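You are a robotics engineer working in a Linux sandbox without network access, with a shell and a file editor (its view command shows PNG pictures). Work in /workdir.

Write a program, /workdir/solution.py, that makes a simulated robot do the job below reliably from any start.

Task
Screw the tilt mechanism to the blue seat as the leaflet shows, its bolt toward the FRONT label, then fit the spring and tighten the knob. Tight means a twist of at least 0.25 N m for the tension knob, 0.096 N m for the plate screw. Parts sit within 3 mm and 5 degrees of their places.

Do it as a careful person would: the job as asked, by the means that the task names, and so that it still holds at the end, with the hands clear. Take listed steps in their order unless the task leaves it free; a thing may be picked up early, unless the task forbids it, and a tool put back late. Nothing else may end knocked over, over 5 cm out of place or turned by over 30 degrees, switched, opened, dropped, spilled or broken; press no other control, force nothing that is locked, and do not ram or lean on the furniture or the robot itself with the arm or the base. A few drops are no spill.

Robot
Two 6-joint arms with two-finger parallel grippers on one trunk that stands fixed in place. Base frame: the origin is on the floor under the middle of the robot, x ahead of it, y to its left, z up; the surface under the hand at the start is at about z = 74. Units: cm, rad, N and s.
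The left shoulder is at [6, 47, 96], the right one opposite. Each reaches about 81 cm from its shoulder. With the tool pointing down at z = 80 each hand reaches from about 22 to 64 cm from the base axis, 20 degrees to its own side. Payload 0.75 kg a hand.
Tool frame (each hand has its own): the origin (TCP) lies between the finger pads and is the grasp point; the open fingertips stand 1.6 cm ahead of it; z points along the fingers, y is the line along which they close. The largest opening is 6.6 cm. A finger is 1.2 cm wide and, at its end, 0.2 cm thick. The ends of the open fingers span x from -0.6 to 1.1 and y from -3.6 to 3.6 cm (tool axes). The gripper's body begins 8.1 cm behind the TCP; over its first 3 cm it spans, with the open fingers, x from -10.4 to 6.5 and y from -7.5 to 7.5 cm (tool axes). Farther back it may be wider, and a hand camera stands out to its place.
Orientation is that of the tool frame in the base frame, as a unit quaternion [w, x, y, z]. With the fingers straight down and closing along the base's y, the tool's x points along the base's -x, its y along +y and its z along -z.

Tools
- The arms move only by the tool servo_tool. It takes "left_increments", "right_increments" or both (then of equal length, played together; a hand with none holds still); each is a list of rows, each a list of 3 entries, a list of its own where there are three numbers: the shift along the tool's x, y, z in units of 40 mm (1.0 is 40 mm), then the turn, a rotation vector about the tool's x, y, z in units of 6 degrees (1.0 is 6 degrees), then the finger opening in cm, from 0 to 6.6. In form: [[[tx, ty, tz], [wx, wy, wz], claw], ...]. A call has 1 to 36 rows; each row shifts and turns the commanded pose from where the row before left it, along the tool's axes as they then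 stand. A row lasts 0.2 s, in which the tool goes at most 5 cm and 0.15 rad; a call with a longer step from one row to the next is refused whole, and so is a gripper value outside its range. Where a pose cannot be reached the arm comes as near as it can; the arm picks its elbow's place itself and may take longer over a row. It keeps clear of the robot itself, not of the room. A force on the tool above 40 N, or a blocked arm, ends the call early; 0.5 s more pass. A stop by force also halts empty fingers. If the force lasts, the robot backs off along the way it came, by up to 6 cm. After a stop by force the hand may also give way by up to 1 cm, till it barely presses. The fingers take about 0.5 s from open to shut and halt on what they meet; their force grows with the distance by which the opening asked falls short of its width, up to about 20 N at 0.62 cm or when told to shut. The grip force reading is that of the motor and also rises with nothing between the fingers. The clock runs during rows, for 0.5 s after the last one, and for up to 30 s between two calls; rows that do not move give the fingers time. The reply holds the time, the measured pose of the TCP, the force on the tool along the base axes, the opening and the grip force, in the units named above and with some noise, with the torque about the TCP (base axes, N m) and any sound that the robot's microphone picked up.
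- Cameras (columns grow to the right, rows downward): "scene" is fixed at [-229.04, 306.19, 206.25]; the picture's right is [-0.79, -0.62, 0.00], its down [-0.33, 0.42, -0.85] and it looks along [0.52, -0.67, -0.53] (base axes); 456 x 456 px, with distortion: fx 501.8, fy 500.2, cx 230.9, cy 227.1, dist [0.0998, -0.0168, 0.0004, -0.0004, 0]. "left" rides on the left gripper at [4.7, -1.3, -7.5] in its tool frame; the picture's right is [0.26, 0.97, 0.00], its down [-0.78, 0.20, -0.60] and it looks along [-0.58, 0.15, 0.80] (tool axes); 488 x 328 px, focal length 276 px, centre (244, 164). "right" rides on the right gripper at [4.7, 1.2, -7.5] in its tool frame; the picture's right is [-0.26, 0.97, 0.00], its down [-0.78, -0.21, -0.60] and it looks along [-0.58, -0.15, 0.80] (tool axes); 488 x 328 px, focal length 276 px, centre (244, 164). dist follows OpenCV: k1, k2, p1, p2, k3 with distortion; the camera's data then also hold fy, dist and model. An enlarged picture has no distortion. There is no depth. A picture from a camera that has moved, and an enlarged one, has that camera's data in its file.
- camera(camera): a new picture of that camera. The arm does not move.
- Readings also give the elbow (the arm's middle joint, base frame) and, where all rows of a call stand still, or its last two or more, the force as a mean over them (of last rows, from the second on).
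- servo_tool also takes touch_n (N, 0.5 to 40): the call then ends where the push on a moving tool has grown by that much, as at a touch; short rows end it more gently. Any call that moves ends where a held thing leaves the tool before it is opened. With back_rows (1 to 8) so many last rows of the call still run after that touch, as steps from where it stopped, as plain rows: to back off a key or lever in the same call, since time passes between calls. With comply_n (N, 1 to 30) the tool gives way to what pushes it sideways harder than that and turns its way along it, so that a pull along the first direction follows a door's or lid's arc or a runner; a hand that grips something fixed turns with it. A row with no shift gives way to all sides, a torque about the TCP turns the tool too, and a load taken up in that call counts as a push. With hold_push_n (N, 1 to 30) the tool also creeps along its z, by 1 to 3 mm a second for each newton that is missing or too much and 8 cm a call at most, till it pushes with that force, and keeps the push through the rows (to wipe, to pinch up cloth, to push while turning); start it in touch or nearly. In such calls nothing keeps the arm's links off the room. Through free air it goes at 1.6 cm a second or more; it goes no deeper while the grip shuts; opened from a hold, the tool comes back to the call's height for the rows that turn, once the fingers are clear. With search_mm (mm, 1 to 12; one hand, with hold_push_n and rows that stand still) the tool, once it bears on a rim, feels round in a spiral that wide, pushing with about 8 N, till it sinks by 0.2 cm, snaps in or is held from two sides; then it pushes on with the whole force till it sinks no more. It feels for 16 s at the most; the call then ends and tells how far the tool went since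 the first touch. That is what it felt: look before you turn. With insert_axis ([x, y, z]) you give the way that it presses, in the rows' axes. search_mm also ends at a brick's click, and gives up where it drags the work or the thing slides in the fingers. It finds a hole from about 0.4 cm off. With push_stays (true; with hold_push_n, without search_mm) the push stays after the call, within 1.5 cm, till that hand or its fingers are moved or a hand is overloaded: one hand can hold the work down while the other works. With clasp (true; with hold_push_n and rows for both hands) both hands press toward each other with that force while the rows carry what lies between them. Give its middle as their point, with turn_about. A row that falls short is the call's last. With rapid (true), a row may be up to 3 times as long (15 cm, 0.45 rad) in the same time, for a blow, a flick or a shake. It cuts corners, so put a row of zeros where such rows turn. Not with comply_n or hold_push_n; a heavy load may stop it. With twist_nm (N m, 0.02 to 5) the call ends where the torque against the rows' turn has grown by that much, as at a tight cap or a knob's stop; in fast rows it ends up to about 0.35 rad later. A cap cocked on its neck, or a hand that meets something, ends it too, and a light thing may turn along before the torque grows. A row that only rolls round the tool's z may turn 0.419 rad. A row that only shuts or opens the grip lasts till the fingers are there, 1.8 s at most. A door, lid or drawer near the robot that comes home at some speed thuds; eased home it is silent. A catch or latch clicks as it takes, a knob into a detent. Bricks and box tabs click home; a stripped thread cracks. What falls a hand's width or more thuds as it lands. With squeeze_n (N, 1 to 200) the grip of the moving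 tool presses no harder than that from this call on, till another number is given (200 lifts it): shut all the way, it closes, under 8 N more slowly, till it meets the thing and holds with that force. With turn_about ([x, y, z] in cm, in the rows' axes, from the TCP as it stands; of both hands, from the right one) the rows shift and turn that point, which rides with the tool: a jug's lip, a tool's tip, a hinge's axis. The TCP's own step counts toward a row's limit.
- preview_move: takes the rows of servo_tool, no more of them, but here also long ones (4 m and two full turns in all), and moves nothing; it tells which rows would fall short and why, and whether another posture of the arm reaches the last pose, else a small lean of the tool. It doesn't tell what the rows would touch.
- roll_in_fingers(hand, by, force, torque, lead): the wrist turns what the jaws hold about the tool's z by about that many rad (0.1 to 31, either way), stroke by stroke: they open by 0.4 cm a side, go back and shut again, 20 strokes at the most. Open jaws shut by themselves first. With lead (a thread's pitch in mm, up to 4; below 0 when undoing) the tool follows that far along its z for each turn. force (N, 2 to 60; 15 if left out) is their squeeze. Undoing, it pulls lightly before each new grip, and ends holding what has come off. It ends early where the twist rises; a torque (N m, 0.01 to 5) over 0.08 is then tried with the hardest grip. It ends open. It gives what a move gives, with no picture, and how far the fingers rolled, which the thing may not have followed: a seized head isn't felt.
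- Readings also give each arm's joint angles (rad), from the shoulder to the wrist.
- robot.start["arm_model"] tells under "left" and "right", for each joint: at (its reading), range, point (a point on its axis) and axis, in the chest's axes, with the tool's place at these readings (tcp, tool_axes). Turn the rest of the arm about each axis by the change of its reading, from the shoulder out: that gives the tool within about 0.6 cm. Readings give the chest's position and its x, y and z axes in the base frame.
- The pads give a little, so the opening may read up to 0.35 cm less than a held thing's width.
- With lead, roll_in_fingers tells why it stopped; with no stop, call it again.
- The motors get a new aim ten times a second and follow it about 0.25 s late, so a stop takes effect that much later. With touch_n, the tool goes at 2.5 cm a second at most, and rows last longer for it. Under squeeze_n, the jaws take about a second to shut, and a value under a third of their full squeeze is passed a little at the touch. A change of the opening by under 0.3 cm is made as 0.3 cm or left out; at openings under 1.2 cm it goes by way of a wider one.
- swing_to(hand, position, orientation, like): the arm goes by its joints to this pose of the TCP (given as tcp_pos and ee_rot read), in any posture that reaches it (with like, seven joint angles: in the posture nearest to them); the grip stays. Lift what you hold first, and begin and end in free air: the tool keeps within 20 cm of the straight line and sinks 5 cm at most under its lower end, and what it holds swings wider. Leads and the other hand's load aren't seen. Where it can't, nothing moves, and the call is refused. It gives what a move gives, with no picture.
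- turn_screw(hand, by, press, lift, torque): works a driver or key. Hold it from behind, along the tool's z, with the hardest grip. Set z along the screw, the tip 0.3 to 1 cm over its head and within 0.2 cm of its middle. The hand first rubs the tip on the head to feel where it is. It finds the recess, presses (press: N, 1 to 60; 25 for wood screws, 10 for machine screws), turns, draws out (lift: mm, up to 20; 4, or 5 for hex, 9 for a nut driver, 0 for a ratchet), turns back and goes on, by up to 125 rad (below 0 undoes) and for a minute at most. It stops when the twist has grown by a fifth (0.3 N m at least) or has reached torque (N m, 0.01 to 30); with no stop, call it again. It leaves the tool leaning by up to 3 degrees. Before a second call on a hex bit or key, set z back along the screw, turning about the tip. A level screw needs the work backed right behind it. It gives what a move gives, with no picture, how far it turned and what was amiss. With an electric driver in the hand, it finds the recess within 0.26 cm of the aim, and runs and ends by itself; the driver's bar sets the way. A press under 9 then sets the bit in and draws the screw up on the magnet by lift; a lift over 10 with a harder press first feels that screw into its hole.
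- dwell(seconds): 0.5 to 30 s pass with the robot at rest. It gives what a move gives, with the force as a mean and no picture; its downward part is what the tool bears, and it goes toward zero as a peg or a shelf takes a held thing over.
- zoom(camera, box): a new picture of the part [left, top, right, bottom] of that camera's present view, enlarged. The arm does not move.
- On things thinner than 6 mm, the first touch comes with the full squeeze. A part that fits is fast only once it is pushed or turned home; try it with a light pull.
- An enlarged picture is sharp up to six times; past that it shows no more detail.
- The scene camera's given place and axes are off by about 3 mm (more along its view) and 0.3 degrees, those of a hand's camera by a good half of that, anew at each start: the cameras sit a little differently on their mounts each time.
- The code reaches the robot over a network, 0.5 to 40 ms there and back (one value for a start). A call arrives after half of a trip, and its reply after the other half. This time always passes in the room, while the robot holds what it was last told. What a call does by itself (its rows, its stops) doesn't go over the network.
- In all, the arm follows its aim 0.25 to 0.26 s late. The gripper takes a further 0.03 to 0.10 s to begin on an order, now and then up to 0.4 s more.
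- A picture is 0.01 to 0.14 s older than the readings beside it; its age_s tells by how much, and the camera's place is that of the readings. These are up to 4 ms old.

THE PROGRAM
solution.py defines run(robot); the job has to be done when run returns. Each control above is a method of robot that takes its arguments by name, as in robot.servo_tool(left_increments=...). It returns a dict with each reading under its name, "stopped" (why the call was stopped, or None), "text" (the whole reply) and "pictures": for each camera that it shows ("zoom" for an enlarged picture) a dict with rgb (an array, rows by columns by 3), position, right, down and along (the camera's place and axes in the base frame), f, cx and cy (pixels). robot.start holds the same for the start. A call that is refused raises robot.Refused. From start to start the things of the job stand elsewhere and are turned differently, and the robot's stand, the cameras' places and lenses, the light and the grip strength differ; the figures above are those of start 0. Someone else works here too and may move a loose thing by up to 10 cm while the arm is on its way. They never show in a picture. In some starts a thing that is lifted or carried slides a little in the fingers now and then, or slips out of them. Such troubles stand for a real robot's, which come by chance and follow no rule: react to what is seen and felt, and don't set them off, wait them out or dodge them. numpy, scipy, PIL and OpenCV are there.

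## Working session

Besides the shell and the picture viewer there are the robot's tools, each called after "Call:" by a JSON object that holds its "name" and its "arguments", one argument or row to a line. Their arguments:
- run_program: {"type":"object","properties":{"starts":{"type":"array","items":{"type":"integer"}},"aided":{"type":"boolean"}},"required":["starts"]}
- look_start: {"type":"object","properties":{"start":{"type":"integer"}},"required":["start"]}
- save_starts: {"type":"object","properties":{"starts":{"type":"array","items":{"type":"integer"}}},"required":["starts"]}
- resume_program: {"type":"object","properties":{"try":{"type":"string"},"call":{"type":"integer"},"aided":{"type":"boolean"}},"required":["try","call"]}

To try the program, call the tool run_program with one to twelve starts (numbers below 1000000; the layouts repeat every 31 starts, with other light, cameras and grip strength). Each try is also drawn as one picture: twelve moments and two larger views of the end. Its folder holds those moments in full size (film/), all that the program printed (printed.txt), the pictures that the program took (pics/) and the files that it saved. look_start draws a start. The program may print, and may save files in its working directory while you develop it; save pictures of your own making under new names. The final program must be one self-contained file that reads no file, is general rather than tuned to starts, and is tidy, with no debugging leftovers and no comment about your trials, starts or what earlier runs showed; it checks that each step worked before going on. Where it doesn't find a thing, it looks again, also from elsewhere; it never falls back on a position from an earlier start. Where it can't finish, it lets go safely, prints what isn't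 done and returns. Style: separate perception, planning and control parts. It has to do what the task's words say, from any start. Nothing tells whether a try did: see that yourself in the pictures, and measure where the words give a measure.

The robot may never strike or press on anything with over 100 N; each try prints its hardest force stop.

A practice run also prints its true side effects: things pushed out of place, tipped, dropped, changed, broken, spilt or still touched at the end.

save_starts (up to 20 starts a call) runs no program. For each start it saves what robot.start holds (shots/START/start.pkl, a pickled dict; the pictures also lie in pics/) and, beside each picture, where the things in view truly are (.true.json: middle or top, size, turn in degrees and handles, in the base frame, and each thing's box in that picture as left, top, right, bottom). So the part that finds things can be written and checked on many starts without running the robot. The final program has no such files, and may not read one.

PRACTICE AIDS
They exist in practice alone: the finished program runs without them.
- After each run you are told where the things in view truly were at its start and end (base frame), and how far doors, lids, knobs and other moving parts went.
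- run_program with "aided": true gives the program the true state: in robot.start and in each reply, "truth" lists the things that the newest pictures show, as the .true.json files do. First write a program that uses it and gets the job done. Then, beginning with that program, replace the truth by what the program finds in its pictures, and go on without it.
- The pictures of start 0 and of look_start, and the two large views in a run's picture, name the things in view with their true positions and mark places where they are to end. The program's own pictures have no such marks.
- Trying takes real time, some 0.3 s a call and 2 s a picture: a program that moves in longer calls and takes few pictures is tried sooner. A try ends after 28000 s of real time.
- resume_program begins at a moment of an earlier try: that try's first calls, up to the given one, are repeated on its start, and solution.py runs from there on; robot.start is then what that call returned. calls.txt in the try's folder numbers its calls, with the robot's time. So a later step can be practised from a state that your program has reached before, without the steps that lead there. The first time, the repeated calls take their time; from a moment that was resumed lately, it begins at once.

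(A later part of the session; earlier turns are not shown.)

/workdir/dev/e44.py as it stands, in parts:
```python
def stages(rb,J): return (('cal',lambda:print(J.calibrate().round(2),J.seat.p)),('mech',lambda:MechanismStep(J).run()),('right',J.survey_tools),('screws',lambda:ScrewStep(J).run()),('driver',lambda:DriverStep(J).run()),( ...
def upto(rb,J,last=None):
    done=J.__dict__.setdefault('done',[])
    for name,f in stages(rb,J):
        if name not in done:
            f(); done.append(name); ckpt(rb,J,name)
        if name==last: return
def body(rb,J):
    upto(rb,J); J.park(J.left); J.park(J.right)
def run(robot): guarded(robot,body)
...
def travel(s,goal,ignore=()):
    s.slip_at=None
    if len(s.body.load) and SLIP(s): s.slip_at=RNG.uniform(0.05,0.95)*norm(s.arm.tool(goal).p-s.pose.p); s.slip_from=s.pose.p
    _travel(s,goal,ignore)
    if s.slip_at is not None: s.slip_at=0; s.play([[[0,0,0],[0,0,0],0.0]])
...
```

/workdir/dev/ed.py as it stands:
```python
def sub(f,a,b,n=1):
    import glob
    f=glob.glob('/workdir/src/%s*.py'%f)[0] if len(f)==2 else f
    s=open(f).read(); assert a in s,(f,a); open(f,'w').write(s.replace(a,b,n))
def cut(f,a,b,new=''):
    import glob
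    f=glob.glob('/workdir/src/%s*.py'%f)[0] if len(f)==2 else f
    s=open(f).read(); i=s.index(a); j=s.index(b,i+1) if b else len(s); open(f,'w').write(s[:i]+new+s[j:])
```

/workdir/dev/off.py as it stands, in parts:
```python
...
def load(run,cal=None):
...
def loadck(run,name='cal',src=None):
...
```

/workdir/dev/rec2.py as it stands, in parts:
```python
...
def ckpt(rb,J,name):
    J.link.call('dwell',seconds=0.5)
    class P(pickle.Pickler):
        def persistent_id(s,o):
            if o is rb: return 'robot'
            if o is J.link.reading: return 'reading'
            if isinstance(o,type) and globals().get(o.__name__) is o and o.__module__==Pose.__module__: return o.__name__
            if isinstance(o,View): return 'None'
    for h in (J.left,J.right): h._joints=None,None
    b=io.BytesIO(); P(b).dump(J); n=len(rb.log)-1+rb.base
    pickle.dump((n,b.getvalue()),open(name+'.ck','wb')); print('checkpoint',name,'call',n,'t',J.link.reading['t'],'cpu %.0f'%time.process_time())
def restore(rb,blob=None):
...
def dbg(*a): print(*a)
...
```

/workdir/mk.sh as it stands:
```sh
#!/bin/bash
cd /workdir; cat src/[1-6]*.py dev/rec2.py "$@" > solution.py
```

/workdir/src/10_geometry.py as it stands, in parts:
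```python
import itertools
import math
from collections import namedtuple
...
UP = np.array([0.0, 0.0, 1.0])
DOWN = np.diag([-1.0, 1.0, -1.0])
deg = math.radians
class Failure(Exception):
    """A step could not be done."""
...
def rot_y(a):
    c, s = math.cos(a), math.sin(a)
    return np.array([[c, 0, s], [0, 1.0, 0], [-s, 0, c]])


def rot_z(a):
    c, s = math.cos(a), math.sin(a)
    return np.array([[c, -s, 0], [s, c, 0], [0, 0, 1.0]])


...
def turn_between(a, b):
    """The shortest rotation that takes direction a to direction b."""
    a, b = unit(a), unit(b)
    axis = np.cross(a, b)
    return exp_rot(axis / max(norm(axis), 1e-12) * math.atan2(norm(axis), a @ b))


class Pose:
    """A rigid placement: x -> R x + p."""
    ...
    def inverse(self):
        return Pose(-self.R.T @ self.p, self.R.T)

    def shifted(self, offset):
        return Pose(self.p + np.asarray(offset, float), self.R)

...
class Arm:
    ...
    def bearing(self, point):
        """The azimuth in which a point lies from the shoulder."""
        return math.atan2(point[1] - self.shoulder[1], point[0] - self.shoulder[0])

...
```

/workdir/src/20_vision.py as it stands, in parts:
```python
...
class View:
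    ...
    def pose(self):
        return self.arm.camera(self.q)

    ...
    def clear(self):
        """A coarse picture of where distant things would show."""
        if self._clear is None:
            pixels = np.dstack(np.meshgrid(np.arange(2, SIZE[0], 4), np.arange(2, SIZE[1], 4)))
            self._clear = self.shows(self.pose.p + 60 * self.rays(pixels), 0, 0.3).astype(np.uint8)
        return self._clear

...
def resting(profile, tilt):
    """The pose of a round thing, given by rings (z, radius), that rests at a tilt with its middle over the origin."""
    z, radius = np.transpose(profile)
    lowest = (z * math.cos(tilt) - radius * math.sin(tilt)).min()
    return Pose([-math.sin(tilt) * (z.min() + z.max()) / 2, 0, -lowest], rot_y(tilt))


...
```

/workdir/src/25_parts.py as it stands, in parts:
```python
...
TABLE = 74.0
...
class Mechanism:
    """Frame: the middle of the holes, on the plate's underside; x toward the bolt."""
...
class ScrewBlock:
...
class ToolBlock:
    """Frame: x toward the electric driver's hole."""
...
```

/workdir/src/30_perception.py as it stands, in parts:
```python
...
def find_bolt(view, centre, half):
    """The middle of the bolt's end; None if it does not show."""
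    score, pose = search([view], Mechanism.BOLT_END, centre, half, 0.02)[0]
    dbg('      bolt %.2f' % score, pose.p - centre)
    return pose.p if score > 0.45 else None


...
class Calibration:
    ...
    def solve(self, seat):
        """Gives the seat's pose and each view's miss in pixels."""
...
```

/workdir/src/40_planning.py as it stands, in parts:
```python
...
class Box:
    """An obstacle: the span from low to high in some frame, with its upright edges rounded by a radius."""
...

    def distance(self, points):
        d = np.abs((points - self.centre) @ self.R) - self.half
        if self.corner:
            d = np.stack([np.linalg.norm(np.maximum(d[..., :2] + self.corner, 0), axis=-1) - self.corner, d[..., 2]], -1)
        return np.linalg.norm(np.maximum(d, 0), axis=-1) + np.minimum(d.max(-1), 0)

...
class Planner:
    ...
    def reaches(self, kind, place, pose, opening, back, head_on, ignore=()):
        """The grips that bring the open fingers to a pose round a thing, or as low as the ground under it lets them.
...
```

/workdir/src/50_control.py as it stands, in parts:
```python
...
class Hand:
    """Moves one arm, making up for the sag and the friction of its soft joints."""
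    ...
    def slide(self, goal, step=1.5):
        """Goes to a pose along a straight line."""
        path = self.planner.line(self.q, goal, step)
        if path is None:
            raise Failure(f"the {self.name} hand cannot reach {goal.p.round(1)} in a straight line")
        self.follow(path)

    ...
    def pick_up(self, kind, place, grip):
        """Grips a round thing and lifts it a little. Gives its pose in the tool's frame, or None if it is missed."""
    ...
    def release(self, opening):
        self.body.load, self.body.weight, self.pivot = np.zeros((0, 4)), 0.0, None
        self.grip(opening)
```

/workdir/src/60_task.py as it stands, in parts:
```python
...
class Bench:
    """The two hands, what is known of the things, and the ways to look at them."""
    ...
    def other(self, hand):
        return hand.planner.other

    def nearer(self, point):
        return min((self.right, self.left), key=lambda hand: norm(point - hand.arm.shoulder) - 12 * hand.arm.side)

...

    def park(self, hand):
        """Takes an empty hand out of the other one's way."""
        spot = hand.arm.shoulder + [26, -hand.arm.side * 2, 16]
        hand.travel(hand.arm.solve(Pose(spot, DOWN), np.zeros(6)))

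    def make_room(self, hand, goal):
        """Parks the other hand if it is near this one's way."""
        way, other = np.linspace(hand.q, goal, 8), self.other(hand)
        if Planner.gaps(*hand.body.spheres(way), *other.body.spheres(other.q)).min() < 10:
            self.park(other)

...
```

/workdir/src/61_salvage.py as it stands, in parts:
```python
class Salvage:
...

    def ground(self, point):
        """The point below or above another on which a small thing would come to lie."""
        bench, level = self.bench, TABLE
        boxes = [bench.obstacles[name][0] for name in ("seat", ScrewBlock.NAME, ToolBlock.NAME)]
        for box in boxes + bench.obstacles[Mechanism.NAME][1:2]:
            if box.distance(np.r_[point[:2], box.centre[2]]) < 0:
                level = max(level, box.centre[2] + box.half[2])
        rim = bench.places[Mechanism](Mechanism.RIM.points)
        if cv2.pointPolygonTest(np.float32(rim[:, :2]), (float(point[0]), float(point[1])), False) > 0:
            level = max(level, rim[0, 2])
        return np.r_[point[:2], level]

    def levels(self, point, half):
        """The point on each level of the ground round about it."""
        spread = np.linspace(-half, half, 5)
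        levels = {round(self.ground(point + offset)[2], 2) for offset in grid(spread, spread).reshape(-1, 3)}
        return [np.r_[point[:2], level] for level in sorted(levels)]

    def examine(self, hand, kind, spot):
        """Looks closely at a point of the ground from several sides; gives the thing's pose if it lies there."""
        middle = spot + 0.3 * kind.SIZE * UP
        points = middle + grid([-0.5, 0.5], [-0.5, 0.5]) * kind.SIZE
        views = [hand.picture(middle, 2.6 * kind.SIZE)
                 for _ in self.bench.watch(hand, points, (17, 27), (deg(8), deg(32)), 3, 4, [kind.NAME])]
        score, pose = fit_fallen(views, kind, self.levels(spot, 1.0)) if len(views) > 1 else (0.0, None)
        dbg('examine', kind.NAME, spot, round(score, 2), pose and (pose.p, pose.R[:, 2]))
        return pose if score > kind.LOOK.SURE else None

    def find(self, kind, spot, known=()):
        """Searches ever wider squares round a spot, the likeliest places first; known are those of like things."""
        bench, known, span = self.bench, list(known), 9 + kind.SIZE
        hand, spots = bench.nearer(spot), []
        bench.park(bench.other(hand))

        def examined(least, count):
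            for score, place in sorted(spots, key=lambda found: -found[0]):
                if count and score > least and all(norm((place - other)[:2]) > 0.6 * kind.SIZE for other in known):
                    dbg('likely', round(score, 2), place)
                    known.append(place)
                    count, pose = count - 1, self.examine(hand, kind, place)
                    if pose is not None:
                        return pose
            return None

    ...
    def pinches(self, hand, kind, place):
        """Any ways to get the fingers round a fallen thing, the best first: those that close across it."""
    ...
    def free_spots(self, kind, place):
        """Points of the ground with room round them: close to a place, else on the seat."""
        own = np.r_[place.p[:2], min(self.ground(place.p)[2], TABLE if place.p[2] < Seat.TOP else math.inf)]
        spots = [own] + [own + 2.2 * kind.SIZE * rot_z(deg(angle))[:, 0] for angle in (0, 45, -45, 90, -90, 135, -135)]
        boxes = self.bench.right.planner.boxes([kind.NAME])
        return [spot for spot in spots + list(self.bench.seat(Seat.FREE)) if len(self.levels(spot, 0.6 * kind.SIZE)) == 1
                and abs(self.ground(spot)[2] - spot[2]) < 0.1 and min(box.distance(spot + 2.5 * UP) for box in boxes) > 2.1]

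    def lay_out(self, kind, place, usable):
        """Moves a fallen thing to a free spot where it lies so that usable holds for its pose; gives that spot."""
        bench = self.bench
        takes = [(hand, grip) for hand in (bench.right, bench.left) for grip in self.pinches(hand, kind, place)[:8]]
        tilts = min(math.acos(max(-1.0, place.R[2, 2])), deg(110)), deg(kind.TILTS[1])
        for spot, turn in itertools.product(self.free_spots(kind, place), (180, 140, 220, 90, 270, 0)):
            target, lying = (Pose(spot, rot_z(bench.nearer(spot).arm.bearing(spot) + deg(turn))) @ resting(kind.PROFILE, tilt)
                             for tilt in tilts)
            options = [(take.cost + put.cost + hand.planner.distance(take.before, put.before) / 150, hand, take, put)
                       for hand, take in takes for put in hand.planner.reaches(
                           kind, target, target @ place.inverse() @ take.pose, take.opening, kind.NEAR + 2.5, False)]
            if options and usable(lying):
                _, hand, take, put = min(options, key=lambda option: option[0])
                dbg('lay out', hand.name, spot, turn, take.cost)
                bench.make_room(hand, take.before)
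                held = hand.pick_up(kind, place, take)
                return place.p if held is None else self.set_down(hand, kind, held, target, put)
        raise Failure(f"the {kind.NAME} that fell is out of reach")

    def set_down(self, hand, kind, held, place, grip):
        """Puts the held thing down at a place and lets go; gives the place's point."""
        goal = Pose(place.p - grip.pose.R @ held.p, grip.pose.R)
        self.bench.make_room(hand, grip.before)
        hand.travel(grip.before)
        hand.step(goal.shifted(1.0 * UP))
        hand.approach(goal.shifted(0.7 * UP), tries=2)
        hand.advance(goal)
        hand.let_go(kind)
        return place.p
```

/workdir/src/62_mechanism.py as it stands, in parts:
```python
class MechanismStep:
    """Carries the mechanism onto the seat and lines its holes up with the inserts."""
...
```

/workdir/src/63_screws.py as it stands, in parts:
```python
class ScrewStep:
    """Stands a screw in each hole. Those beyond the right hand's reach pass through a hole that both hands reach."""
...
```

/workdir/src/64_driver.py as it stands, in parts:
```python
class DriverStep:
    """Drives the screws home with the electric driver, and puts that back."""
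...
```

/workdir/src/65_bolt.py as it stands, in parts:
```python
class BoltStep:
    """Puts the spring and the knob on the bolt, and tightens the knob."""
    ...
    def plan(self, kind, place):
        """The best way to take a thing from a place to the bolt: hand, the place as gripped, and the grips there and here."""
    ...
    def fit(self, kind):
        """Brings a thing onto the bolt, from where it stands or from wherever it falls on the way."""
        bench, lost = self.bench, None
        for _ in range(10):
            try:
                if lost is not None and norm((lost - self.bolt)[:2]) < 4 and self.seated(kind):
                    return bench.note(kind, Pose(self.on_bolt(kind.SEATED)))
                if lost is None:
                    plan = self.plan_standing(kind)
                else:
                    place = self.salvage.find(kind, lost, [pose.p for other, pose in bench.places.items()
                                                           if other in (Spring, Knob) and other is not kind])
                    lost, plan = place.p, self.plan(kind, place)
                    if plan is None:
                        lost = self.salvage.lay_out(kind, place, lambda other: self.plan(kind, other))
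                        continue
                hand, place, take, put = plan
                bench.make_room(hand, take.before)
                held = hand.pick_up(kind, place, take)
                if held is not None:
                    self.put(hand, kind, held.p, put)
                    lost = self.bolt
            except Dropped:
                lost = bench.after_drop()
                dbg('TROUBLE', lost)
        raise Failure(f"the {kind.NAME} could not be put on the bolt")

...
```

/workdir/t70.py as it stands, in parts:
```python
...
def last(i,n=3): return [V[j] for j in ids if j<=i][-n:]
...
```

```bash
cd /workdir && cat t35.py; python t35.py 086_start42 driver 079_start42 right 838 852 'knob' | cut -c1-220; grep -n 'drive \|press\|hover\|out \|TROUBLE' runs/079_start53/o.txt | cut -c1-110 | head -70
```

```text
exec(open('dev/off.py').read())
run,ck,src,hn,lo,hi=sys.argv[1:7]; what=sys.argv[7] if len(sys.argv)>7 else None
J,V,L=loadck("runs/"+run,ck,"runs/"+src); h=getattr(J,hn)
for i in range(int(lo),int(hi)+1):
    if i not in L: break
    n,kw,o=L[i]
    if 'left_tcp_pos' not in o or n in('camera','zoom'): print(i,n); continue
    q=h.arm.joints_of(o); P=h.arm.tool(q); c=np.delete(kw['like'],2) if kw.get('hand')==hn else None
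    tt=sorted(truth(o,what),key=lambda t:norm(t['centre']-P.p))[:1] if what else []
    print(i,n[:5],o['t'],P.p.round(2),*(('q',q.round(2),None if c is None else ((c-q)*1000).round().astype(int)) if not what else ()),'F',o.get(hn+'_mean force',o[hn+'_force']),o[hn+'_finger_gap'],(o['stopped'] or '')[20:50],[x[:40] for x in notes(o) if 'heard' in x] or '',*[(t['centre'],t.get('tilt'),P.inverse()(t['centre']).round(1)) for t in tt])
838 swing 906.7 [ 43.7  -29.2   83.18] F [0.5, -0.2, 1.4] 6.61   ([45.7, -23.4, 76.4], 0, array([-4.4, -2.8,  7.5]))
839 dwell 907.7 [ 43.67 -29.29  83.19] F [0.62, 0.85, 1.33] 6.61   ([45.7, -23.4, 76.4], 0, array([-4.4, -2.9,  7.5]))
840 zoom
841 servo 911.6 [ 43.62 -29.29  83.11] F [0.56, 0.4, 1.57] 6.61   ([45.7, -23.4, 76.4], 0, array([-4.3, -2.9,  7.5]))
842 swing 913.3 [ 46.13 -25.39  81.07] F [-2.2, -1.4, 0.3] 6.61   ([45.7, -23.2, 76.4], 0, array([-1.7,  1.9,  4.5]))
843 swing 915.1 [ 45.22 -23.79  84.91] F [-3.2, -2.1, 0.0] 6.61   ([46.0, -22.2, 76.4], 0, array([-1.5,  1. ,  8.5]))
844 swing 915.8 [ 45.27 -22.88  84.9 ] F [-0.3, 0.3, 0.2] 6.61   ([46.0, -22.2, 76.4], 0, array([-0.8,  0.1,  8.5]))
845 swing 916.6 [ 45.34 -23.9   82.69] F [1.0, 0.3, 0.9] 6.61   ([46.0, -22.2, 76.4], 0, array([-1.4,  1.1,  6.3]))
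846 swing 917.4 [ 44.87 -22.93  83.58] F [0.2, 0.0, -2.8] 6.61   ([46.0, -22.2, 76.4], 0, array([-1.3, -0.1,  7.2]))
847 swing 918.1 [ 45.25 -23.76  82.68] F [0.6, -0.3, 1.5] 6.61   ([46.0, -22.2, 76.4], 0, array([-1.4,  1. ,  6.3]))
848 servo 920.4 [ 45.14 -23.69  77.33] F [-0.1, -0.3, 1.1] 6.61   ([46.7, -21.4, 76.4], 0, array([-2.5,  1.2,  0.9]))
849 servo 921.8 [ 45.1  -23.66  77.28] F [-1.06, -0.34, 4.87] 4.2   ([47.4, -22.1, 76.4], 0, array([-2.8,  0.2,  0.9]))
850 swing 922.5 [ 44.99 -23.69  77.3 ] F [-1.8, -1.4, -1.3] 4.2   ([47.3, -22.1, 76.4], 0, array([-2.8,  0.2,  0.9]))
851 servo 923.8 [ 45.   -23.65  77.32] F [-0.5, -0.46, -0.56] 6.61   ([47.3, -22.1, 76.4], 0, array([-2.8,  0.2,  0.9]))
852 servo 925.7 [ 44.99 -23.63  83.66] F [-0.2, 0.5, -2.7] 6.61   ([47.3, -22.1, 76.4], 0, array([-2.9,  0.1,  7.2]))
49:#378 drive right 3 (np.float64(0.02529151855108669), array([ 1.18 ,  0.102,  2.291, -2.042,  0.853, -0.761]
54:#390 hover 0.030333785283867404 [-0.003 -0.03   0.344]
55:#393     press [ 0.011  0.029 -0.22 ] [-0.65 -0.19  2.95] 0
56:#395     press [ 0.025  0.024 -0.232] [0.8  1.06 3.38] 0
57:#397     press [ 0.023  0.01  -0.31 ] [1.78 1.24 4.87] 0
58:#399     press [ 0.006  0.016 -0.454] [0.94 0.39 6.96] 0
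59:#401     press [ 0.026 -0.001 -0.601] [0.66 0.41 7.12] 0
60:#403     press [ 0.021  0.005 -0.778] [0.91 0.26 7.16] 0
61:#405     press [ 0.046  0.03  -0.899] [0.6  0.   7.13] 1
62:#409     out 3 [-0.007  0.127  0.534] 0.05974450227408967
63:#411 drive right 0 (np.float64(0.0), array([ 0.803,  0.289,  1.995, -2.318,  0.594, -0.686]), array([False]
68:#419 hover 0.03962385576221102 [0.028 0.028 0.338]
69:#422     press [-0.055 -0.041 -0.289] [ 0.08 -0.1   1.52] 0
70:#424     press [-0.018 -0.004 -0.333] [ 0.13 -0.17  3.28] 0
71:#426     press [ 0.005 -0.021 -0.394] [1.4  0.63 5.02] 0
72:#428     press [-0.012 -0.032 -0.54 ] [1.49 0.48 5.91] 0
73:#430     press [-0.053 -0.018 -0.679] [0.81 0.13 6.96] 0
74:#432     press [-0.04  -0.045 -0.8  ] [1.43 0.9  6.33] 0
75:#434     press [-0.074 -0.053 -0.889] [1.11 0.85 6.69] 0
76:#436     press [-0.033 -0.012 -0.886] [-0.92 -0.6   9.25] 1
77:#440     out 3 [0.138 0.142 0.788] 0.04703456822128205
78:#442 drive right 2 (np.float64(0.0), array([ 1.183,  0.513,  1.58 , -2.049,  0.443, -1.001]), array([False]
83:#458 hover 0.01461188109946969 [ 0.006 -0.013  0.335]
84:#461     press [ 0.004 -0.034 -0.208] [-0.44 -0.97  1.73] 0
85:#463     press [ 0.01  -0.044 -0.245] [0.8  0.89 3.43] 0
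86:#465     press [-0.035 -0.082 -0.335] [1.24 2.01 4.42] 0
87:#467     press [-0.044 -0.079 -0.451] [0.79 0.86 6.62] 0
88:#469     press [-0.056 -0.112 -0.59 ] [1.65 2.   5.95] 0
89:#471     press [-0.074 -0.092 -0.717] [0.84 0.88 6.61] 0
90:#473     press [-0.064 -0.113 -0.899] [-0.16  0.37  7.44] 0
91:#475     press [-0.051 -0.082 -0.896] [0.99 1.01 7.23] 1
92:#479     out 3 [0.107 0.176 1.024] 0.05058324691547644
93:#481 drive right 1 (np.float64(0.0), array([ 0.973,  0.747,  1.151, -1.609,  0.372, -1.484]), array([ True]
98:#492 hover 0.0360082974228748 [ 0.011 -0.034  0.376]
99:#495     press [ 0.022 -0.034 -0.197] [0.94 0.62 2.54] 0
100:#497     press [ 0.009 -0.028 -0.276] [0.86 0.54 4.38] 0
101:#499     press [ 0.003 -0.05  -0.345] [1.76 2.27 5.17] 0
102:#501     press [-0.021 -0.047 -0.522] [1.32 1.55 7.32] 0
103:#503     press [-0.052 -0.078 -0.656] [2.29 2.02 6.34] 0
104:#505     press [-0.051 -0.06  -0.888] [0.96 1.31 7.62] 0
105:#507     press [-0.048 -0.082 -0.883] [0.62 0.41 9.75] 1
106:#511     out 3 [0.129 0.29  1.329] 0.03692483618062936
```

```bash
cd /workdir && cat > t71.py <<'E'
import pickle,sys,numpy as np
for run in sys.argv[1:]:
    L=pickle.load(open('runs/'+run+'/log.pkl','rb')); last={}
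    print(run)
    for i,(n,kw,o) in enumerate(L):
        for t in o.get('truth',[]):
            if 'plate screw' in t['name'] and t['centre'][2]>79:
                k=(round(t['centre'][0]/7),round(t['centre'][1]/10)); v=(t['centre'][2])
                if last.get(k,(0,0))[0]!=v and v<81: print(' ',i,t['centre'],t.get('yaw'),t.get('tilt'),t.get('now',''))
                last[k]=(v,i)
E
python t71.py 079_start53 087_start53 | tail -32; diff <(cut -c1-200 runs/079_start53/calls.txt | head -540) <(cut -c1-200 runs/087_start53/calls.txt | head -540) | head -5;  grep -n 'click' runs/087_start53/calls.txt | head
```

```text
  344 [34.3, -11.2, 80.6] -89.0 1 
  345 [34.3, -11.2, 80.2] -89.0 1 
  346 [34.3, -11.2, 80.1] -89.0 0 
  397 [34.3, -11.2, 80.0] -69.0 0 
  399 [34.3, -11.2, 79.9] 171.0 0 
  400 [34.3, -11.2, 79.8] -48.0 0 
  401 [34.3, -11.2, 79.7] -47.0 0 
  403 [34.3, -11.2, 79.6] 132.0 0 
  404 [34.3, -11.2, 79.5] -81.0 0 
  425 [49.2, -12.6, 80.0] 36.0 0 
  427 [49.2, -12.6, 79.9] 17.0 0 
  428 [49.2, -12.6, 79.8] 95.0 0 
  430 [49.2, -12.6, 79.7] -69.0 0 
  431 [49.2, -12.6, 79.6] 94.0 0 
  433 [49.2, -12.6, 79.5] 9.0 0 
  464 [36.3, 9.7, 80.0] -113.0 0 
  466 [36.3, 9.7, 79.9] -81.0 0 
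  467 [36.3, 9.7, 79.8] -72.0 0 
  469 [36.3, 9.7, 79.7] -163.0 0 
  471 [36.3, 9.7, 79.6] 66.0 0 
  472 [36.3, 9.7, 79.5] -118.0 0 
  497 [51.2, 8.3, 80.0] 7.0 0 
  499 [51.2, 8.3, 79.9] 30.0 0 
  501 [51.2, 8.3, 79.8] -101.0 0 
  502 [51.2, 8.3, 79.7] 41.0 0 
  503 [51.2, 8.3, 79.6] 98.0 0 
  505 [51.2, 8.3, 79.5] -59.0 0 
087_start53
  0 [36.3, 9.8, 79.5] 51.0 0 
  13 [49.2, -12.6, 79.5] -162.0 0 
  168 [51.3, 8.3, 79.5] -129.0 0 
  174 [34.3, -11.1, 80.1] -88.0 0 
```

```bash
cd /workdir && cat > /tmp/p.py <<'E'
exec(open('dev/ed.py').read())
sub('61','''        return pose if score > kind.LOOK.SURE else None
''','''        if score < kind.LOOK.SURE:
            return None
        z, radius = np.transpose(kind.PROFILE)
        self.bench.obstacles[kind.NAME] = [Box((-max(radius), -max(radius), min(z)), (max(radius), max(radius), max(z)), pose)]
        return pose
''')
sub('61','''        bench.park(bench.other(hand))

        def examined''','''        bench.park(bench.other(hand))
        bench.obstacles[kind.NAME] = [bench.obstacles[name][0].raised(kind.SIZE - 1.5) for name in ("table", "seat")]

        def examined''')
sub('40','''    def distance(self, points):
        d = np.abs''','''    def raised(self, height):
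        """The same box with its top higher."""
        return Box(-self.half, self.half + height * UP, Pose(self.centre, self.R), self.corner)

    def distance(self, points):
        d = np.abs''')
cut('61','    def lay_out(','    def set_down(','''    def lay_out(self, kind, place, usable):
        """Moves a fallen thing to a free spot where it lies so that usable holds for its pose; gives that spot."""
        bench = self.bench
        takes = sorted(((hand, grip) for hand in (bench.right, bench.left) for grip in self.pinches(hand, kind, place)),
                       key=lambda take: take[1].cost)
        tilts = min(math.acos(max(-1.0, place.R[2, 2])), deg(110)), deg(kind.TILTS[1])
        for spot, turn in itertools.product(self.free_spots(kind, place), (180, 140, 220, 90, 270, 0)):
            target, lying = (Pose(spot, rot_z(bench.nearer(spot).arm.bearing(spot) + deg(turn))) @ resting(kind.PROFILE, tilt)
                             for tilt in tilts)
            options = []
            for hand, take in takes:
                if len(options) < 4:
                    held = place.inverse() @ take.pose
                    spin = math.atan2(-target.R[2, 1], -target.R[2, 0]) - math.atan2(held.R[1, 2], held.R[0, 2])
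                    options += [(take.cost + put.cost + hand.planner.distance(take.before, put.before) / 150, hand, take, put)
                                for put in hand.planner.reaches(kind, target, target @ Pose(R=rot_z(spin)) @ held,
                                                                take.opening, kind.NEAR + 2.5, False)]
            if options and usable(lying):
                _, hand, take, put = min(options, key=lambda option: option[0])
                dbg('lay out', hand.name, spot, turn, take.cost, take.pose.R[:, 2], put.pose.R[:, 2])
                bench.make_room(hand, take.before)
                held = hand.pick_up(kind, place, take)
                return place.p if held is None else self.set_down(hand, kind, held, target, put)
        raise Failure(f"the {kind.NAME} that fell is out of reach")

''')
sub('60','''    def park(self, hand):''','''    def ground(self, point):
        """The point below or above another on which a small thing would come to lie."""
        level = TABLE
        boxes = [box for name in ("seat", ScrewBlock.NAME, ToolBlock.NAME) for box in self.obstacles.get(name, [])[:1]]
        for box in boxes + self.obstacles.get(Mechanism.NAME, [])[1:2]:
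            if box.distance(np.r_[point[:2], box.centre[2]]) < 0:
                level = max(level, box.centre[2] + box.half[2])
        if Mechanism.NAME in self.obstacles:
            rim = self.places[Mechanism](Mechanism.RIM.points)
            if cv2.pointPolygonTest(np.float32(rim[:, :2]), (float(point[0]), float(point[1])), False) > 0:
                level = max(level, rim[0, 2])
        return np.r_[point[:2], level]

    def stand_down(self):
        """Lowers what the hands still hold onto whatever is below, lets go, and takes both hands clear."""
        for hand in (self.left, self.right):
            if len(hand.body.load):
                centres, radii = hand.pose(hand.body.load[:, :3]), hand.body.load[:, 3]
                height = min(centre[2] - radius - self.ground(centre)[2] for centre, radius in zip(centres, radii))
                with contextlib.suppress(Failure):
                    hand.slide(hand.pose.shifted(-max(height, 0.0) * UP), 0.8)
            with contextlib.suppress(Failure):
                if hand.opening < Hand.OPEN:
                    hand.release(Hand.OPEN)
                    hand.slide(hand.pose.shifted(-5 * hand.pose.R[:, 2]))
        for hand in (self.left, self.right, self.left):
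            with contextlib.suppress(Failure):
                self.park(hand)

    def park(self, hand):''')
cut('61','    def ground(self, point):','    def levels(')
s=open('src/61_salvage.py').read().replace('self.ground(','self.bench.ground('); open('src/61_salvage.py','w').write(s)
sub('10','import itertools\n','import contextlib\nimport itertools\n')
sub('60','''        spot = hand.arm.shoulder + [26, -hand.arm.side * 2, 16]
        hand.travel(hand.arm.solve(Pose(spot, DOWN), np.zeros(6)))''','''        q = hand.arm.solve(Pose(hand.arm.shoulder + [26, -hand.arm.side * 2, 16], DOWN), np.zeros(6))
        if hand.planner.distance(q, hand.q) > 2:
            hand.travel(q)''')
E
python /tmp/p.py; cat > src/70_main.py <<'E'


def run(robot):
    bench = Bench(robot)
    bolt = BoltStep(bench)
    steps = [("find the seat", bench.calibrate),
             ("put the mechanism on the seat", MechanismStep(bench).run),
             ("find the small parts and the tools", bench.survey_tools),
             ("set the screws in", lambda: ScrewStep(bench).run()),
             ("tighten the screws and put the driver back", DriverStep(bench).run),
             ("fit the spring", lambda: bolt.fit(Spring)),
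             ("put the knob on", lambda: bolt.fit(Knob)),
             ("tighten the knob", bolt.tighten)]
    try:
        while steps:
            steps[0][1]()
            print("Done:", steps.pop(0)[0])
    except (Failure, robot.Refused) as failure:
        print("Stopped:", failure)
        print("Not done:", "; ".join(name for name, _ in steps))
    bench.stand_down()
E
grep -n 'find_bolt\|self.bolt' src/65_bolt.py | head -5; cat dev/e44.py - > dev/e47.py <<'E'
def body(rb,J):
    B=J.__dict__.setdefault('B',BoltStep(J)); p=np.array([36.0,-24.2,80]); 
    place=B.salvage.find(Knob,p); print(place.p,place.R[:,2])
    t=time.time(); B.salvage.lay_out(Knob,place,lambda o: B.plan(Knob,o)); print(time.time()-t)
E
```

```text
11:        self.bolt = None
13:    def find_bolt(self):
16:        self.bolt = bench.inspect(bench.right, spot, lambda view: find_bolt(view, spot, 0.6), views=4)
17:        if self.bolt is None:
21:        return np.r_[self.bolt[:2], z]
```

```bash
cd /workdir && cat > /tmp/p.py <<'E'
exec(open('dev/ed.py').read())
sub('65','''        bench, lost = self.bench, None
        for _ in range(10):''','''        bench, lost = self.bench, None
        if self.bolt is None:
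            self.find_bolt()
        for _ in range(10):''')
sub('dev/e44.py',"(J.__dict__.setdefault('B',BoltStep(J)).find_bolt(),J.B.fit(Spring))","J.__dict__.setdefault('B',BoltStep(J)).fit(Spring)")
sub('dev/e44.py',"upto(rb,J); J.park(J.left); J.park(J.right)","upto(rb,J); J.stand_down()")
E
python /tmp/p.py; cat > t72.py <<'E'
exec(open('dev/off.py').read())
J,V,L=loadck('runs/087_start53','spring'); B=J.B; S=B.salvage
class Stop(Exception): pass
def pick(h,kind,place,take): raise Stop
Hand.pick_up=pick; Bench.make_room=lambda *a: None
for place in (Pose([36.099,-24.088,78.8],rot_y(math.pi)),Pose([43,-27,78.8],rot_y(math.pi)),Pose([43,-14,84.6],rot_y(math.pi)),Pose([60,-22,78.8],rot_y(math.pi)),Pose([49.505,-28.461,76.68],turn_between(UP,[-0.809,0.588,0]))):
    t=time.time()
    try: S.lay_out(Knob,place,lambda o: B.plan(Knob,o))
    except (Stop,Failure) as e: print(repr(e),'%.1f s'%(time.time()-t))
E
python t72.py
```

```text
lay out right [31.73 -0.37 79.8 ] 90 0.7009754304304345 [ 0.     0.5   -0.866] [-0.563  0.311 -0.766]
Stop() 6.4 s
lay out right [ 33.666 -36.334  74.   ] 220 1.0996518607527777 [ 0.5   -0.    -0.866] [-0.311 -0.563 -0.766]
Stop() 2.6 s
lay out right [31.73 -0.37 79.8 ] 180 1.9007156672057253 [ 0.419  0.726 -0.545] [-0.109 -0.197 -0.974]
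Stop() 2.7 s
Failure('the tension knob that fell is out of reach') 0.3 s
lay out right [31.73 -0.37 79.8 ] 180 2.245501384334058 [ 0.497 -0.052 -0.866] [ 0.209  0.379 -0.901]
Stop() 1.5 s
```

```bash
cd /workdir && ./mk.sh dev/e44.py && cp -r src src_bak_2140
```

```text
(no output)
```

Call:
{"name": "run_program", "arguments": {
  "starts": [100,102,103,105,106,107,108,109],
  "aided": true
}}

```text
start 100: the program ran to its end; ended at 937 s after 863 calls; force stops 0; side effects: none; picture: runs/088_start100/film.png
truly, at the start (base frame, cm): blue typist seat middle [50.7, 5.0, 76.9], turned -94.0 degrees; tilt mechanism middle [47.8, 43.4, 78.9], turned -103.0 degrees; tension spring middle [47.3, -17.9, 76.0], turned 22.0 degrees; tension knob middle [43.3, -29.0, 76.4], turned -97.0 degrees; plate screw middle [33.3, -18.6, 76.2], turned -107.0 degrees; plate screw middle [32.3, -21.9, 76.2], turned -107.0 degrees; plate screw middle [31.3, -25.3, 76.2], turned -107.0 degrees; electric cross screwdriver middle [57.8, -32.0, 89.9], turned -103.0 degrees; screw block middle [31.8, -23.6, 75.0], turned -107.0 degrees; cross screwdriver middle [59.8, -23.9, 84.1], turned -103.0 degrees; way bar (green end pushed in: it drives in; red: o middle [57.4, -31.9, 84.8], slid to 0.5 (shut -0.5, open 0.5); electric cross screwdriver shaft middle [57.9, -32.0, 79.5], turned to 0.0 degrees (shut 0.0, open 360.0); tool block middle [58.9, -27.9, 77.5], turned -103.0 degrees
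truly, at the end (base frame, cm): blue typist seat middle [50.6, 5.0, 76.9], turned -94.0 degrees; tilt mechanism middle [55.9, 4.7, 84.7], turned -94.0 degrees; tension spring middle [50.3, -0.3, 85.9], turned 58.0 degrees; tension knob middle [50.3, -0.5, 88.4], turned 59.0 degrees; plate screw middle [43.9, 16.0, 79.5], turned -174.0 degrees; plate screw middle [58.8, 15.0, 79.5], turned -156.0 degrees; cross screwdriver middle [59.8, -23.9, 84.1], turned -103.0 degrees; screw block middle [31.5, -24.1, 75.0], turned -107.0 degrees; electric cross screwdriver middle [57.6, -32.2, 89.9], turned -104.0 degrees
truly, parts that move: way bar (green end pushed in: it drives in; red: o slides from -5 (shut) to 5 (open) mm: 5 at the start, 5 to 5 on the way, 5 at the end; electric cross screwdriver shaft turns from 0 (shut) to 360 (open) degrees: 0 at the start, -22979.3 to 0.1 on the way, -22979.1 at the end
TypeError("'NoneType' object is not subscriptable")

start 102: the program ran to its end; ended at 1454 s after 1088 calls; force stops 0; side effects: none; picture: runs/088_start102/film.png
truly, at the start (base frame, cm): blue typist seat middle [49.0, 4.3, 76.9], turned -95.0 degrees; tilt mechanism middle [42.6, 39.8, 78.9], turned -93.0 degrees; tension knob middle [42.0, -35.6, 76.4], turned -94.0 degrees; electric cross screwdriver middle [52.8, -34.0, 89.9], turned -103.0 degrees; way bar (green end pushed in: it drives in; red: o middle [52.3, -33.9, 84.8], slid to 0.5 (shut -0.5, open 0.5); cross screwdriver middle [54.7, -25.9, 84.1], turned -103.0 degrees; tool block middle [53.8, -29.9, 77.5], turned -103.0 degrees
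truly, at the end (base frame, cm): blue typist seat middle [48.9, 4.3, 76.9], turned -96.0 degrees; tilt mechanism middle [54.2, 3.8, 84.7], turned -96.0 degrees; tension knob middle [48.3, -1.2, 87.7], turned 19.0 degrees; plate screw middle [40.4, -5.4, 79.5], turned -166.0 degrees; plate screw middle [55.3, -6.9, 79.5], turned 29.0 degrees; electric cross screwdriver middle [52.7, -34.0, 89.9], turned -110.0 degrees; way bar (green end pushed in: it drives in; red: o middle [52.3, -33.8, 84.8], slid to 0.5 (shut -0.5, open 0.5); cross screwdriver middle [54.8, -25.9, 84.1], turned -103.0 degrees; electric cross screwdriver shaft middle [52.9, -34.0, 79.5], turned to -9081.6 degrees (shut 0.0, open 360.0)
truly, parts that move: way bar (green end pushed in: it drives in; red: o slides from -5 (shut) to 5 (open) mm: 5 at the start, 5 to 5 on the way, 5 at the end; electric cross screwdriver shaft turns from 0 (shut) to 360 (open) degrees: 0 at the start, -9081.6 to 0.5 on the way, -9081.6 at the end

start 103: the program ran to its end; ended at 1342 s after 979 calls; force stops 0; side effects: none; picture: runs/088_start103/film.png
truly, at the start (base frame, cm): blue typist seat middle [52.8, 0.0, 76.9], turned -90.0 degrees; tilt mechanism middle [58.6, 37.8, 78.9], turned -89.0 degrees; tension spring middle [48.1, -24.0, 76.0], turned -89.0 degrees; tension knob middle [46.4, -35.4, 76.4], turned -99.0 degrees; plate screw middle [37.4, -22.9, 76.2], turned -103.0 degrees; electric cross screwdriver middle [57.8, -36.0, 89.9], turned -125.0 degrees; way bar (green end pushed in: it drives in; red: o middle [57.4, -35.8, 84.8], slid to 0.5 (shut -0.5, open 0.5); screw block middle [36.2, -28.0, 75.0], turned -103.0 degrees; cross screwdriver middle [62.6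, -29.2, 84.1], turned -125.0 degrees; electric cross screwdriver shaft middle [57.8, -36.1, 79.5], turned to 0.0 degrees (shut 0.0, open 360.0); tool block middle [60.3, -32.6, 77.5], turned -125.0 degrees
truly, at the end (base frame, cm): blue typist seat middle [52.8, -0.1, 76.9], turned -90.0 degrees; tilt mechanism middle [58.1, -0.1, 84.7], turned -90.0 degrees; tension knob middle [52.7, -5.6, 87.7], turned 9.0 degrees; plate screw middle [60.2, -10.7, 79.5], turned 54.0 degrees; electric cross screwdriver middle [57.7, -36.0, 89.9], turned -110.0 degrees; way bar (green end pushed in: it drives in; red: o middle [57.3, -35.8, 84.8], slid to 0.5 (shut -0.5, open 0.5); screw block middle [36.2, -28.1, 75.0], turned -103.0 degrees; electric cross screwdriver shaft middle [57.8, -36.1, 79.5], turned to -9093.5 degrees (shut 0.0, open 360.0)
truly, parts that move: way bar (green end pushed in: it drives in; red: o slides from -5 (shut) to 5 (open) mm: 5 at the start, 5 to 5 on the way, 5 at the end; electric cross screwdriver shaft turns from 0 (shut) to 360 (open) degrees: 0 at the start, -9093.5 to 0 on the way, -9093.5 at the end

start 105: the program ran to its end; ended at 1433 s after 1060 calls; force stops 0; side effects: none; picture: runs/088_start105/film.png
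truly, at the start (base frame, cm): blue typist seat middle [46.4, 2.3, 76.9], turned -92.0 degrees; tilt mechanism middle [45.5, 37.2, 78.9], turned -86.0 degrees; tension spring middle [38.7, -21.8, 76.0], turned -93.0 degrees; tension knob middle [39.8, -32.4, 76.4], turned -102.0 degrees; electric cross screwdriver middle [56.1, -34.7, 89.9], turned -72.0 degrees; cross screwdriver middle [53.5, -26.7, 84.1], turned -72.0 degrees; way bar (green end pushed in: it drives in; red: o middle [55.6, -34.8, 84.8], slid to 0.5 (shut -0.5, open 0.5); screw block middle [31.3, -29.7, 75.0], turned -83.0 degrees; electric cross screwdriver shaft middle [56.1, -34.6, 79.5], turned to 0.0 degrees (shut 0.0, open 360.0); tool block middle [54.8, -30.6, 77.5], turned -72.0 degrees
truly, at the end (base frame, cm): blue typist seat middle [46.4, 2.3, 76.9], turned -93.0 degrees; tilt mechanism middle [51.6, 2.1, 84.7], turned -92.0 degrees; tension knob middle [46.1, -3.2, 87.7], turned -78.0 degrees; plate screw middle [54.3, 12.4, 79.5], turned -120.0 degrees; electric cross screwdriver shaft middle [54.3, -34.8, 89.2], turned to -17264.9 degrees (shut 0.0, open 360.0); way bar (green end pushed in: it drives in; red: o middle [51.3, -35.2, 84.8], slid to 0.5 (shut -0.5, open 0.5); electric cross screwdriver middle [48.8, -36.4, 80.6], turned 16.0 degrees; cross screwdriver middle [52.9, -26.9, 84.1], turned -75.0 degrees; screw block middle [31.1, -30.0, 75.0], turned -84.0 degrees; tool block middle [53.9, -30.9, 77.5], turned -75.0 degrees
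truly, parts that move: way bar (green end pushed in: it drives in; red: o slides from -5 (shut) to 5 (open) mm: 5 at the start, 4.8 to 5 on the way, 5 at the end; electric cross screwdriver shaft turns from 0 (shut) to 360 (open) degrees: 0 at the start, -17264.9 to 0.2 on the way, -17264.9 at the end

start 106: the program ran to its end; ended at 1456 s after 1108 calls; force stops 0; side effects: none; picture: runs/088_start106/film.png
truly, at the start (base frame, cm): blue typist seat middle [52.8, 0.7, 76.9], turned -86.0 degrees; tilt mechanism middle [55.2, 38.2, 78.9], turned -101.0 degrees; tension spring middle [50.5, -31.0, 76.0], turned -112.0 degrees; tension knob middle [46.8, -38.8, 76.4], turned -57.0 degrees; screw block middle [37.0, -31.6, 75.0], turned -104.0 degrees; electric cross screwdriver middle [65.4, -35.1, 89.9], turned -80.0 degrees; way bar (green end pushed in: it drives in; red: o middle [64.9, -35.1, 84.8], slid to 0.5 (shut -0.5, open 0.5); cross screwdriver middle [64.0, -26.8, 84.1], turned -80.0 degrees; tool block middle [64.7, -30.9, 77.5], turned -80.0 degrees
truly, at the end (base frame, cm): blue typist seat middle [52.9, 0.7, 76.9], turned -85.0 degrees; tilt mechanism middle [58.3, 1.1, 84.7], turned -85.0 degrees; tension knob middle [53.4, -4.8, 87.7], turned 55.0 degrees; screw block middle [36.9, -31.6, 75.0], turned -104.0 degrees; electric cross screwdriver middle [65.6, -35.1, 89.9], turned -66.0 degrees
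truly, parts that move: way bar (green end pushed in: it drives in; red: o slides from -5 (shut) to 5 (open) mm: 5 at the start, 5 to 5 on the way, 5 at the end; electric cross screwdriver shaft turns from 0 (shut) to 360 (open) degrees: 0 at the start, -9183.3 to 0 on the way, -9183.2 at the end

start 107: the program ran to its end; ended at 1362 s after 953 calls; force stops 0; side effects: none; picture: runs/088_start107/film.png
truly, at the start (base frame, cm): blue typist seat middle [52.8, 2.0, 76.9], turned -89.0 degrees; tilt mechanism middle [50.5, 40.3, 78.9], turned -94.0 degrees; tension spring middle [40.7, -20.5, 76.0], turned 111.0 degrees; tension knob middle [45.9, -32.6, 76.4], turned -81.0 degrees; plate screw middle [34.1, -27.5, 76.2], turned -91.0 degrees; plate screw middle [34.0, -31.0, 76.2], turned -91.0 degrees; electric cross screwdriver middle [59.2, -32.2, 89.9], turned -89.0 degrees; screw block middle [34.1, -25.8, 75.0], turned -91.0 degrees; way bar (green end pushed in: it drives in; red: o middle [58.7, -32.2, 84.8], slid to 0.5 (shut -0.5, open 0.5); cross screwdriver middle [59.2, -23.9, 84.1], turned -89.0 degrees; tool block middle [59.3, -28.0, 77.5], turned -89.0 degrees
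truly, at the end (base frame, cm): blue typist seat middle [52.8, 1.6, 76.9], turned -91.0 degrees; tilt mechanism middle [58.1, 1.5, 84.7], turned -91.0 degrees; tension knob middle [52.7, -3.9, 87.7], turned 15.0 degrees; electric cross screwdriver middle [59.1, -32.3, 89.9], turned -104.0 degrees; way bar (green end pushed in: it drives in; red: o middle [58.7, -32.1, 84.8], slid to 0.5 (shut -0.5, open 0.5); screw block middle [34.0, -25.8, 75.0], turned -91.0 degrees; cross screwdriver middle [59.2, -23.9, 84.1], turned -89.0 degrees
truly, parts that move: way bar (green end pushed in: it drives in; red: o slides from -5 (shut) to 5 (open) mm: 5 at the start, 5 to 5 on the way, 5 at the end; electric cross screwdriver shaft turns from 0 (shut) to 360 (open) degrees: 0 at the start, -9186.2 to 0 on the way, -9186.2 at the end

start 108: the program ran to its end; ended at 1340 s after 963 calls; force stops 0; side effects: none; picture: runs/088_start108/film.png
truly, at the start (base frame, cm): blue typist seat middle [48.4, 3.4, 76.9], turned -94.0 degrees; tilt mechanism middle [43.2, 41.1, 78.9], turned -79.0 degrees; tension spring middle [38.9, -25.4, 76.0], turned 91.0 degrees; tension knob middle [42.7, -35.9, 76.4], turned -84.0 degrees; plate screw middle [33.4, -23.8, 76.2], turned -93.0 degrees; plate screw middle [33.3, -27.3, 76.2], turned -93.0 degrees; plate screw middle [33.1, -30.8, 76.2], turned -93.0 degrees; plate screw middle [32.9, -34.3, 76.2], turned -93.0 degrees; screw block middle [33.2, -29.0, 75.0], turned -93.0 degrees; electric cross screwdriver middle [56.0, -34.9, 89.9], turned -100.0 degrees; way bar (green end pushed in: it drives in; red: o middle [55.5, -34.8, 84.8], slid to 0.5 (shut -0.5, open 0.5); cross screwdriver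 middle [57.6, -26.7, 84.1], turned -100.0 degrees; tool block middle [56.8, -30.7, 77.5], turned -100.0 degrees
truly, at the end (base frame, cm): blue typist seat middle [48.4, 3.4, 76.9], turned -94.0 degrees; tilt mechanism middle [53.7, 2.9, 84.7], turned -94.0 degrees; tension knob middle [48.0, -2.1, 87.7], turned 27.0 degrees; electric cross screwdriver middle [55.8, -34.8, 89.9], turned -107.0 degrees; way bar (green end pushed in: it drives in; red: o middle [55.5, -34.7, 84.8], slid to 0.5 (shut -0.5, open 0.5); cross screwdriver middle [57.6, -26.7, 84.1], turned -100.0 degrees; electric cross screwdriver shaft middle [56.1, -34.8, 79.5], turned to -9155.7 degrees (shut 0.0, open 360.0)
truly, parts that move: way bar (green end pushed in: it drives in; red: o slides from -5 (shut) to 5 (open) mm: 5 at the start, 5 to 5 on the way, 5 at the end; electric cross screwdriver shaft turns from 0 (shut) to 360 (open) degrees: 0 at the start, -9155.8 to 0.2 on the way, -9155.7 at the end

start 109: the program ran to its end; ended at 1084 s after 1279 calls; force stops 0; side effects: none; picture: runs/088_start109/film.png
truly, at the start (base frame, cm): blue typist seat middle [42.4, 4.2, 76.9], turned -95.0 degrees; tilt mechanism middle [42.3, 39.7, 78.9], turned -94.0 degrees; tension spring middle [33.5, -25.5, 76.0], turned 109.0 degrees; tension knob middle [35.3, -36.0, 76.4], turned -17.0 degrees; electric cross screwdriver middle [49.0, -36.8, 89.9], turned -98.0 degrees; way bar (green end pushed in: it drives in; red: o middle [48.6, -36.7, 84.8], slid to 0.5 (shut -0.5, open 0.5); cross screwdriver middle [50.2, -28.5, 84.1], turned -98.0 degrees; tool block middle [49.7, -32.6, 77.5], turned -98.0 degrees
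truly, at the end (base frame, cm): blue typist seat middle [42.4, 4.3, 76.9], turned -95.0 degrees; tilt mechanism middle [47.7, 3.8, 84.7], turned -95.0 degrees; tension spring middle [33.5, -25.5, 76.0], turned 109.0 degrees; tension knob middle [35.3, -36.0, 76.4], turned -17.0 degrees; plate screw middle [26.1, -25.4, 76.2], turned -92.0 degrees; plate screw middle [26.0, -28.9, 76.2], turned -91.0 degrees; screw block middle [25.9, -30.7, 75.0], turned -91.0 degrees; tool block middle [49.7, -32.6, 77.5], turned -98.0 degrees; cross screwdriver middle [50.2, -28.5, 84.1], turned -98.0 degrees; electric cross screwdriver middle [49.0, -36.8, 89.9], turned -98.0 degrees
truly, parts that move: way bar (green end pushed in: it drives in; red: o slides from -5 (shut) to 5 (open) mm: 5 at the start, 5 to 5 on the way, 5 at the end; electric cross screwdriver shaft turns from 0 (shut) to 360 (open) degrees: 0 at the start, 0 to 0 on the way, 0 at the end
Failure('not all screws could be set in')
```

```bash
cd /workdir; for d in runs/088*; do echo $d; grep 'checkpoint\|TROUBLE\|Failure\|Error\|real' $d/o.txt | sed 's/checkpoint //; s/ call.*//' | cut -c1-110 | tr '\n' '|'; echo; done
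```

```text
runs/088_start100
#98 cal|#199 mech|#224 right|#440 screws|#742 driver|#802 spring|#858 knob|TypeError: 'NoneType' object is not subscriptable|#859 real 907 s, 860|
runs/088_start102
#112 cal|#299 mech|#324 right|#552 screws|#791 driver|#851 spring|#946 knob|#1083 tight|#1086 real 1429 s, 1087|
runs/088_start103
#99 cal|#278 mech|#298 right|#479 screws|#718 driver|#778 spring|#833 knob|#974 tight|#976 real 1286 s, 977|
runs/088_start105
#106 cal|#286 mech|#312 right|#497 screws|#765 driver|#862 spring|#919 knob|#1058 tight|#1060 real 1395 s, 1061|
runs/088_start106
#99 cal|#394 mech|#431 right|#617 screws|#843 driver|#907 spring|#960 knob|#1100 tight|#1103 real 1428 s, 1104|
runs/088_start107
#99 cal|#192 mech|#213 right|#429 screws|#651 driver|#718 spring|#771 knob|#945 tight|#948 real 1307 s, 949|
runs/088_start108
#116 cal|#169 mech|#193 right|#455 screws|#702 driver|#766 spring|#820 knob|#959 tight|#961 real 1317 s, 962|
runs/088_start109
#102 cal|#226 mech|#258 right|    raise Failure("not all screws could be set in")|<run_path>.Failure: not all screws could be set in|#1025 real 828 s, 1026|
```

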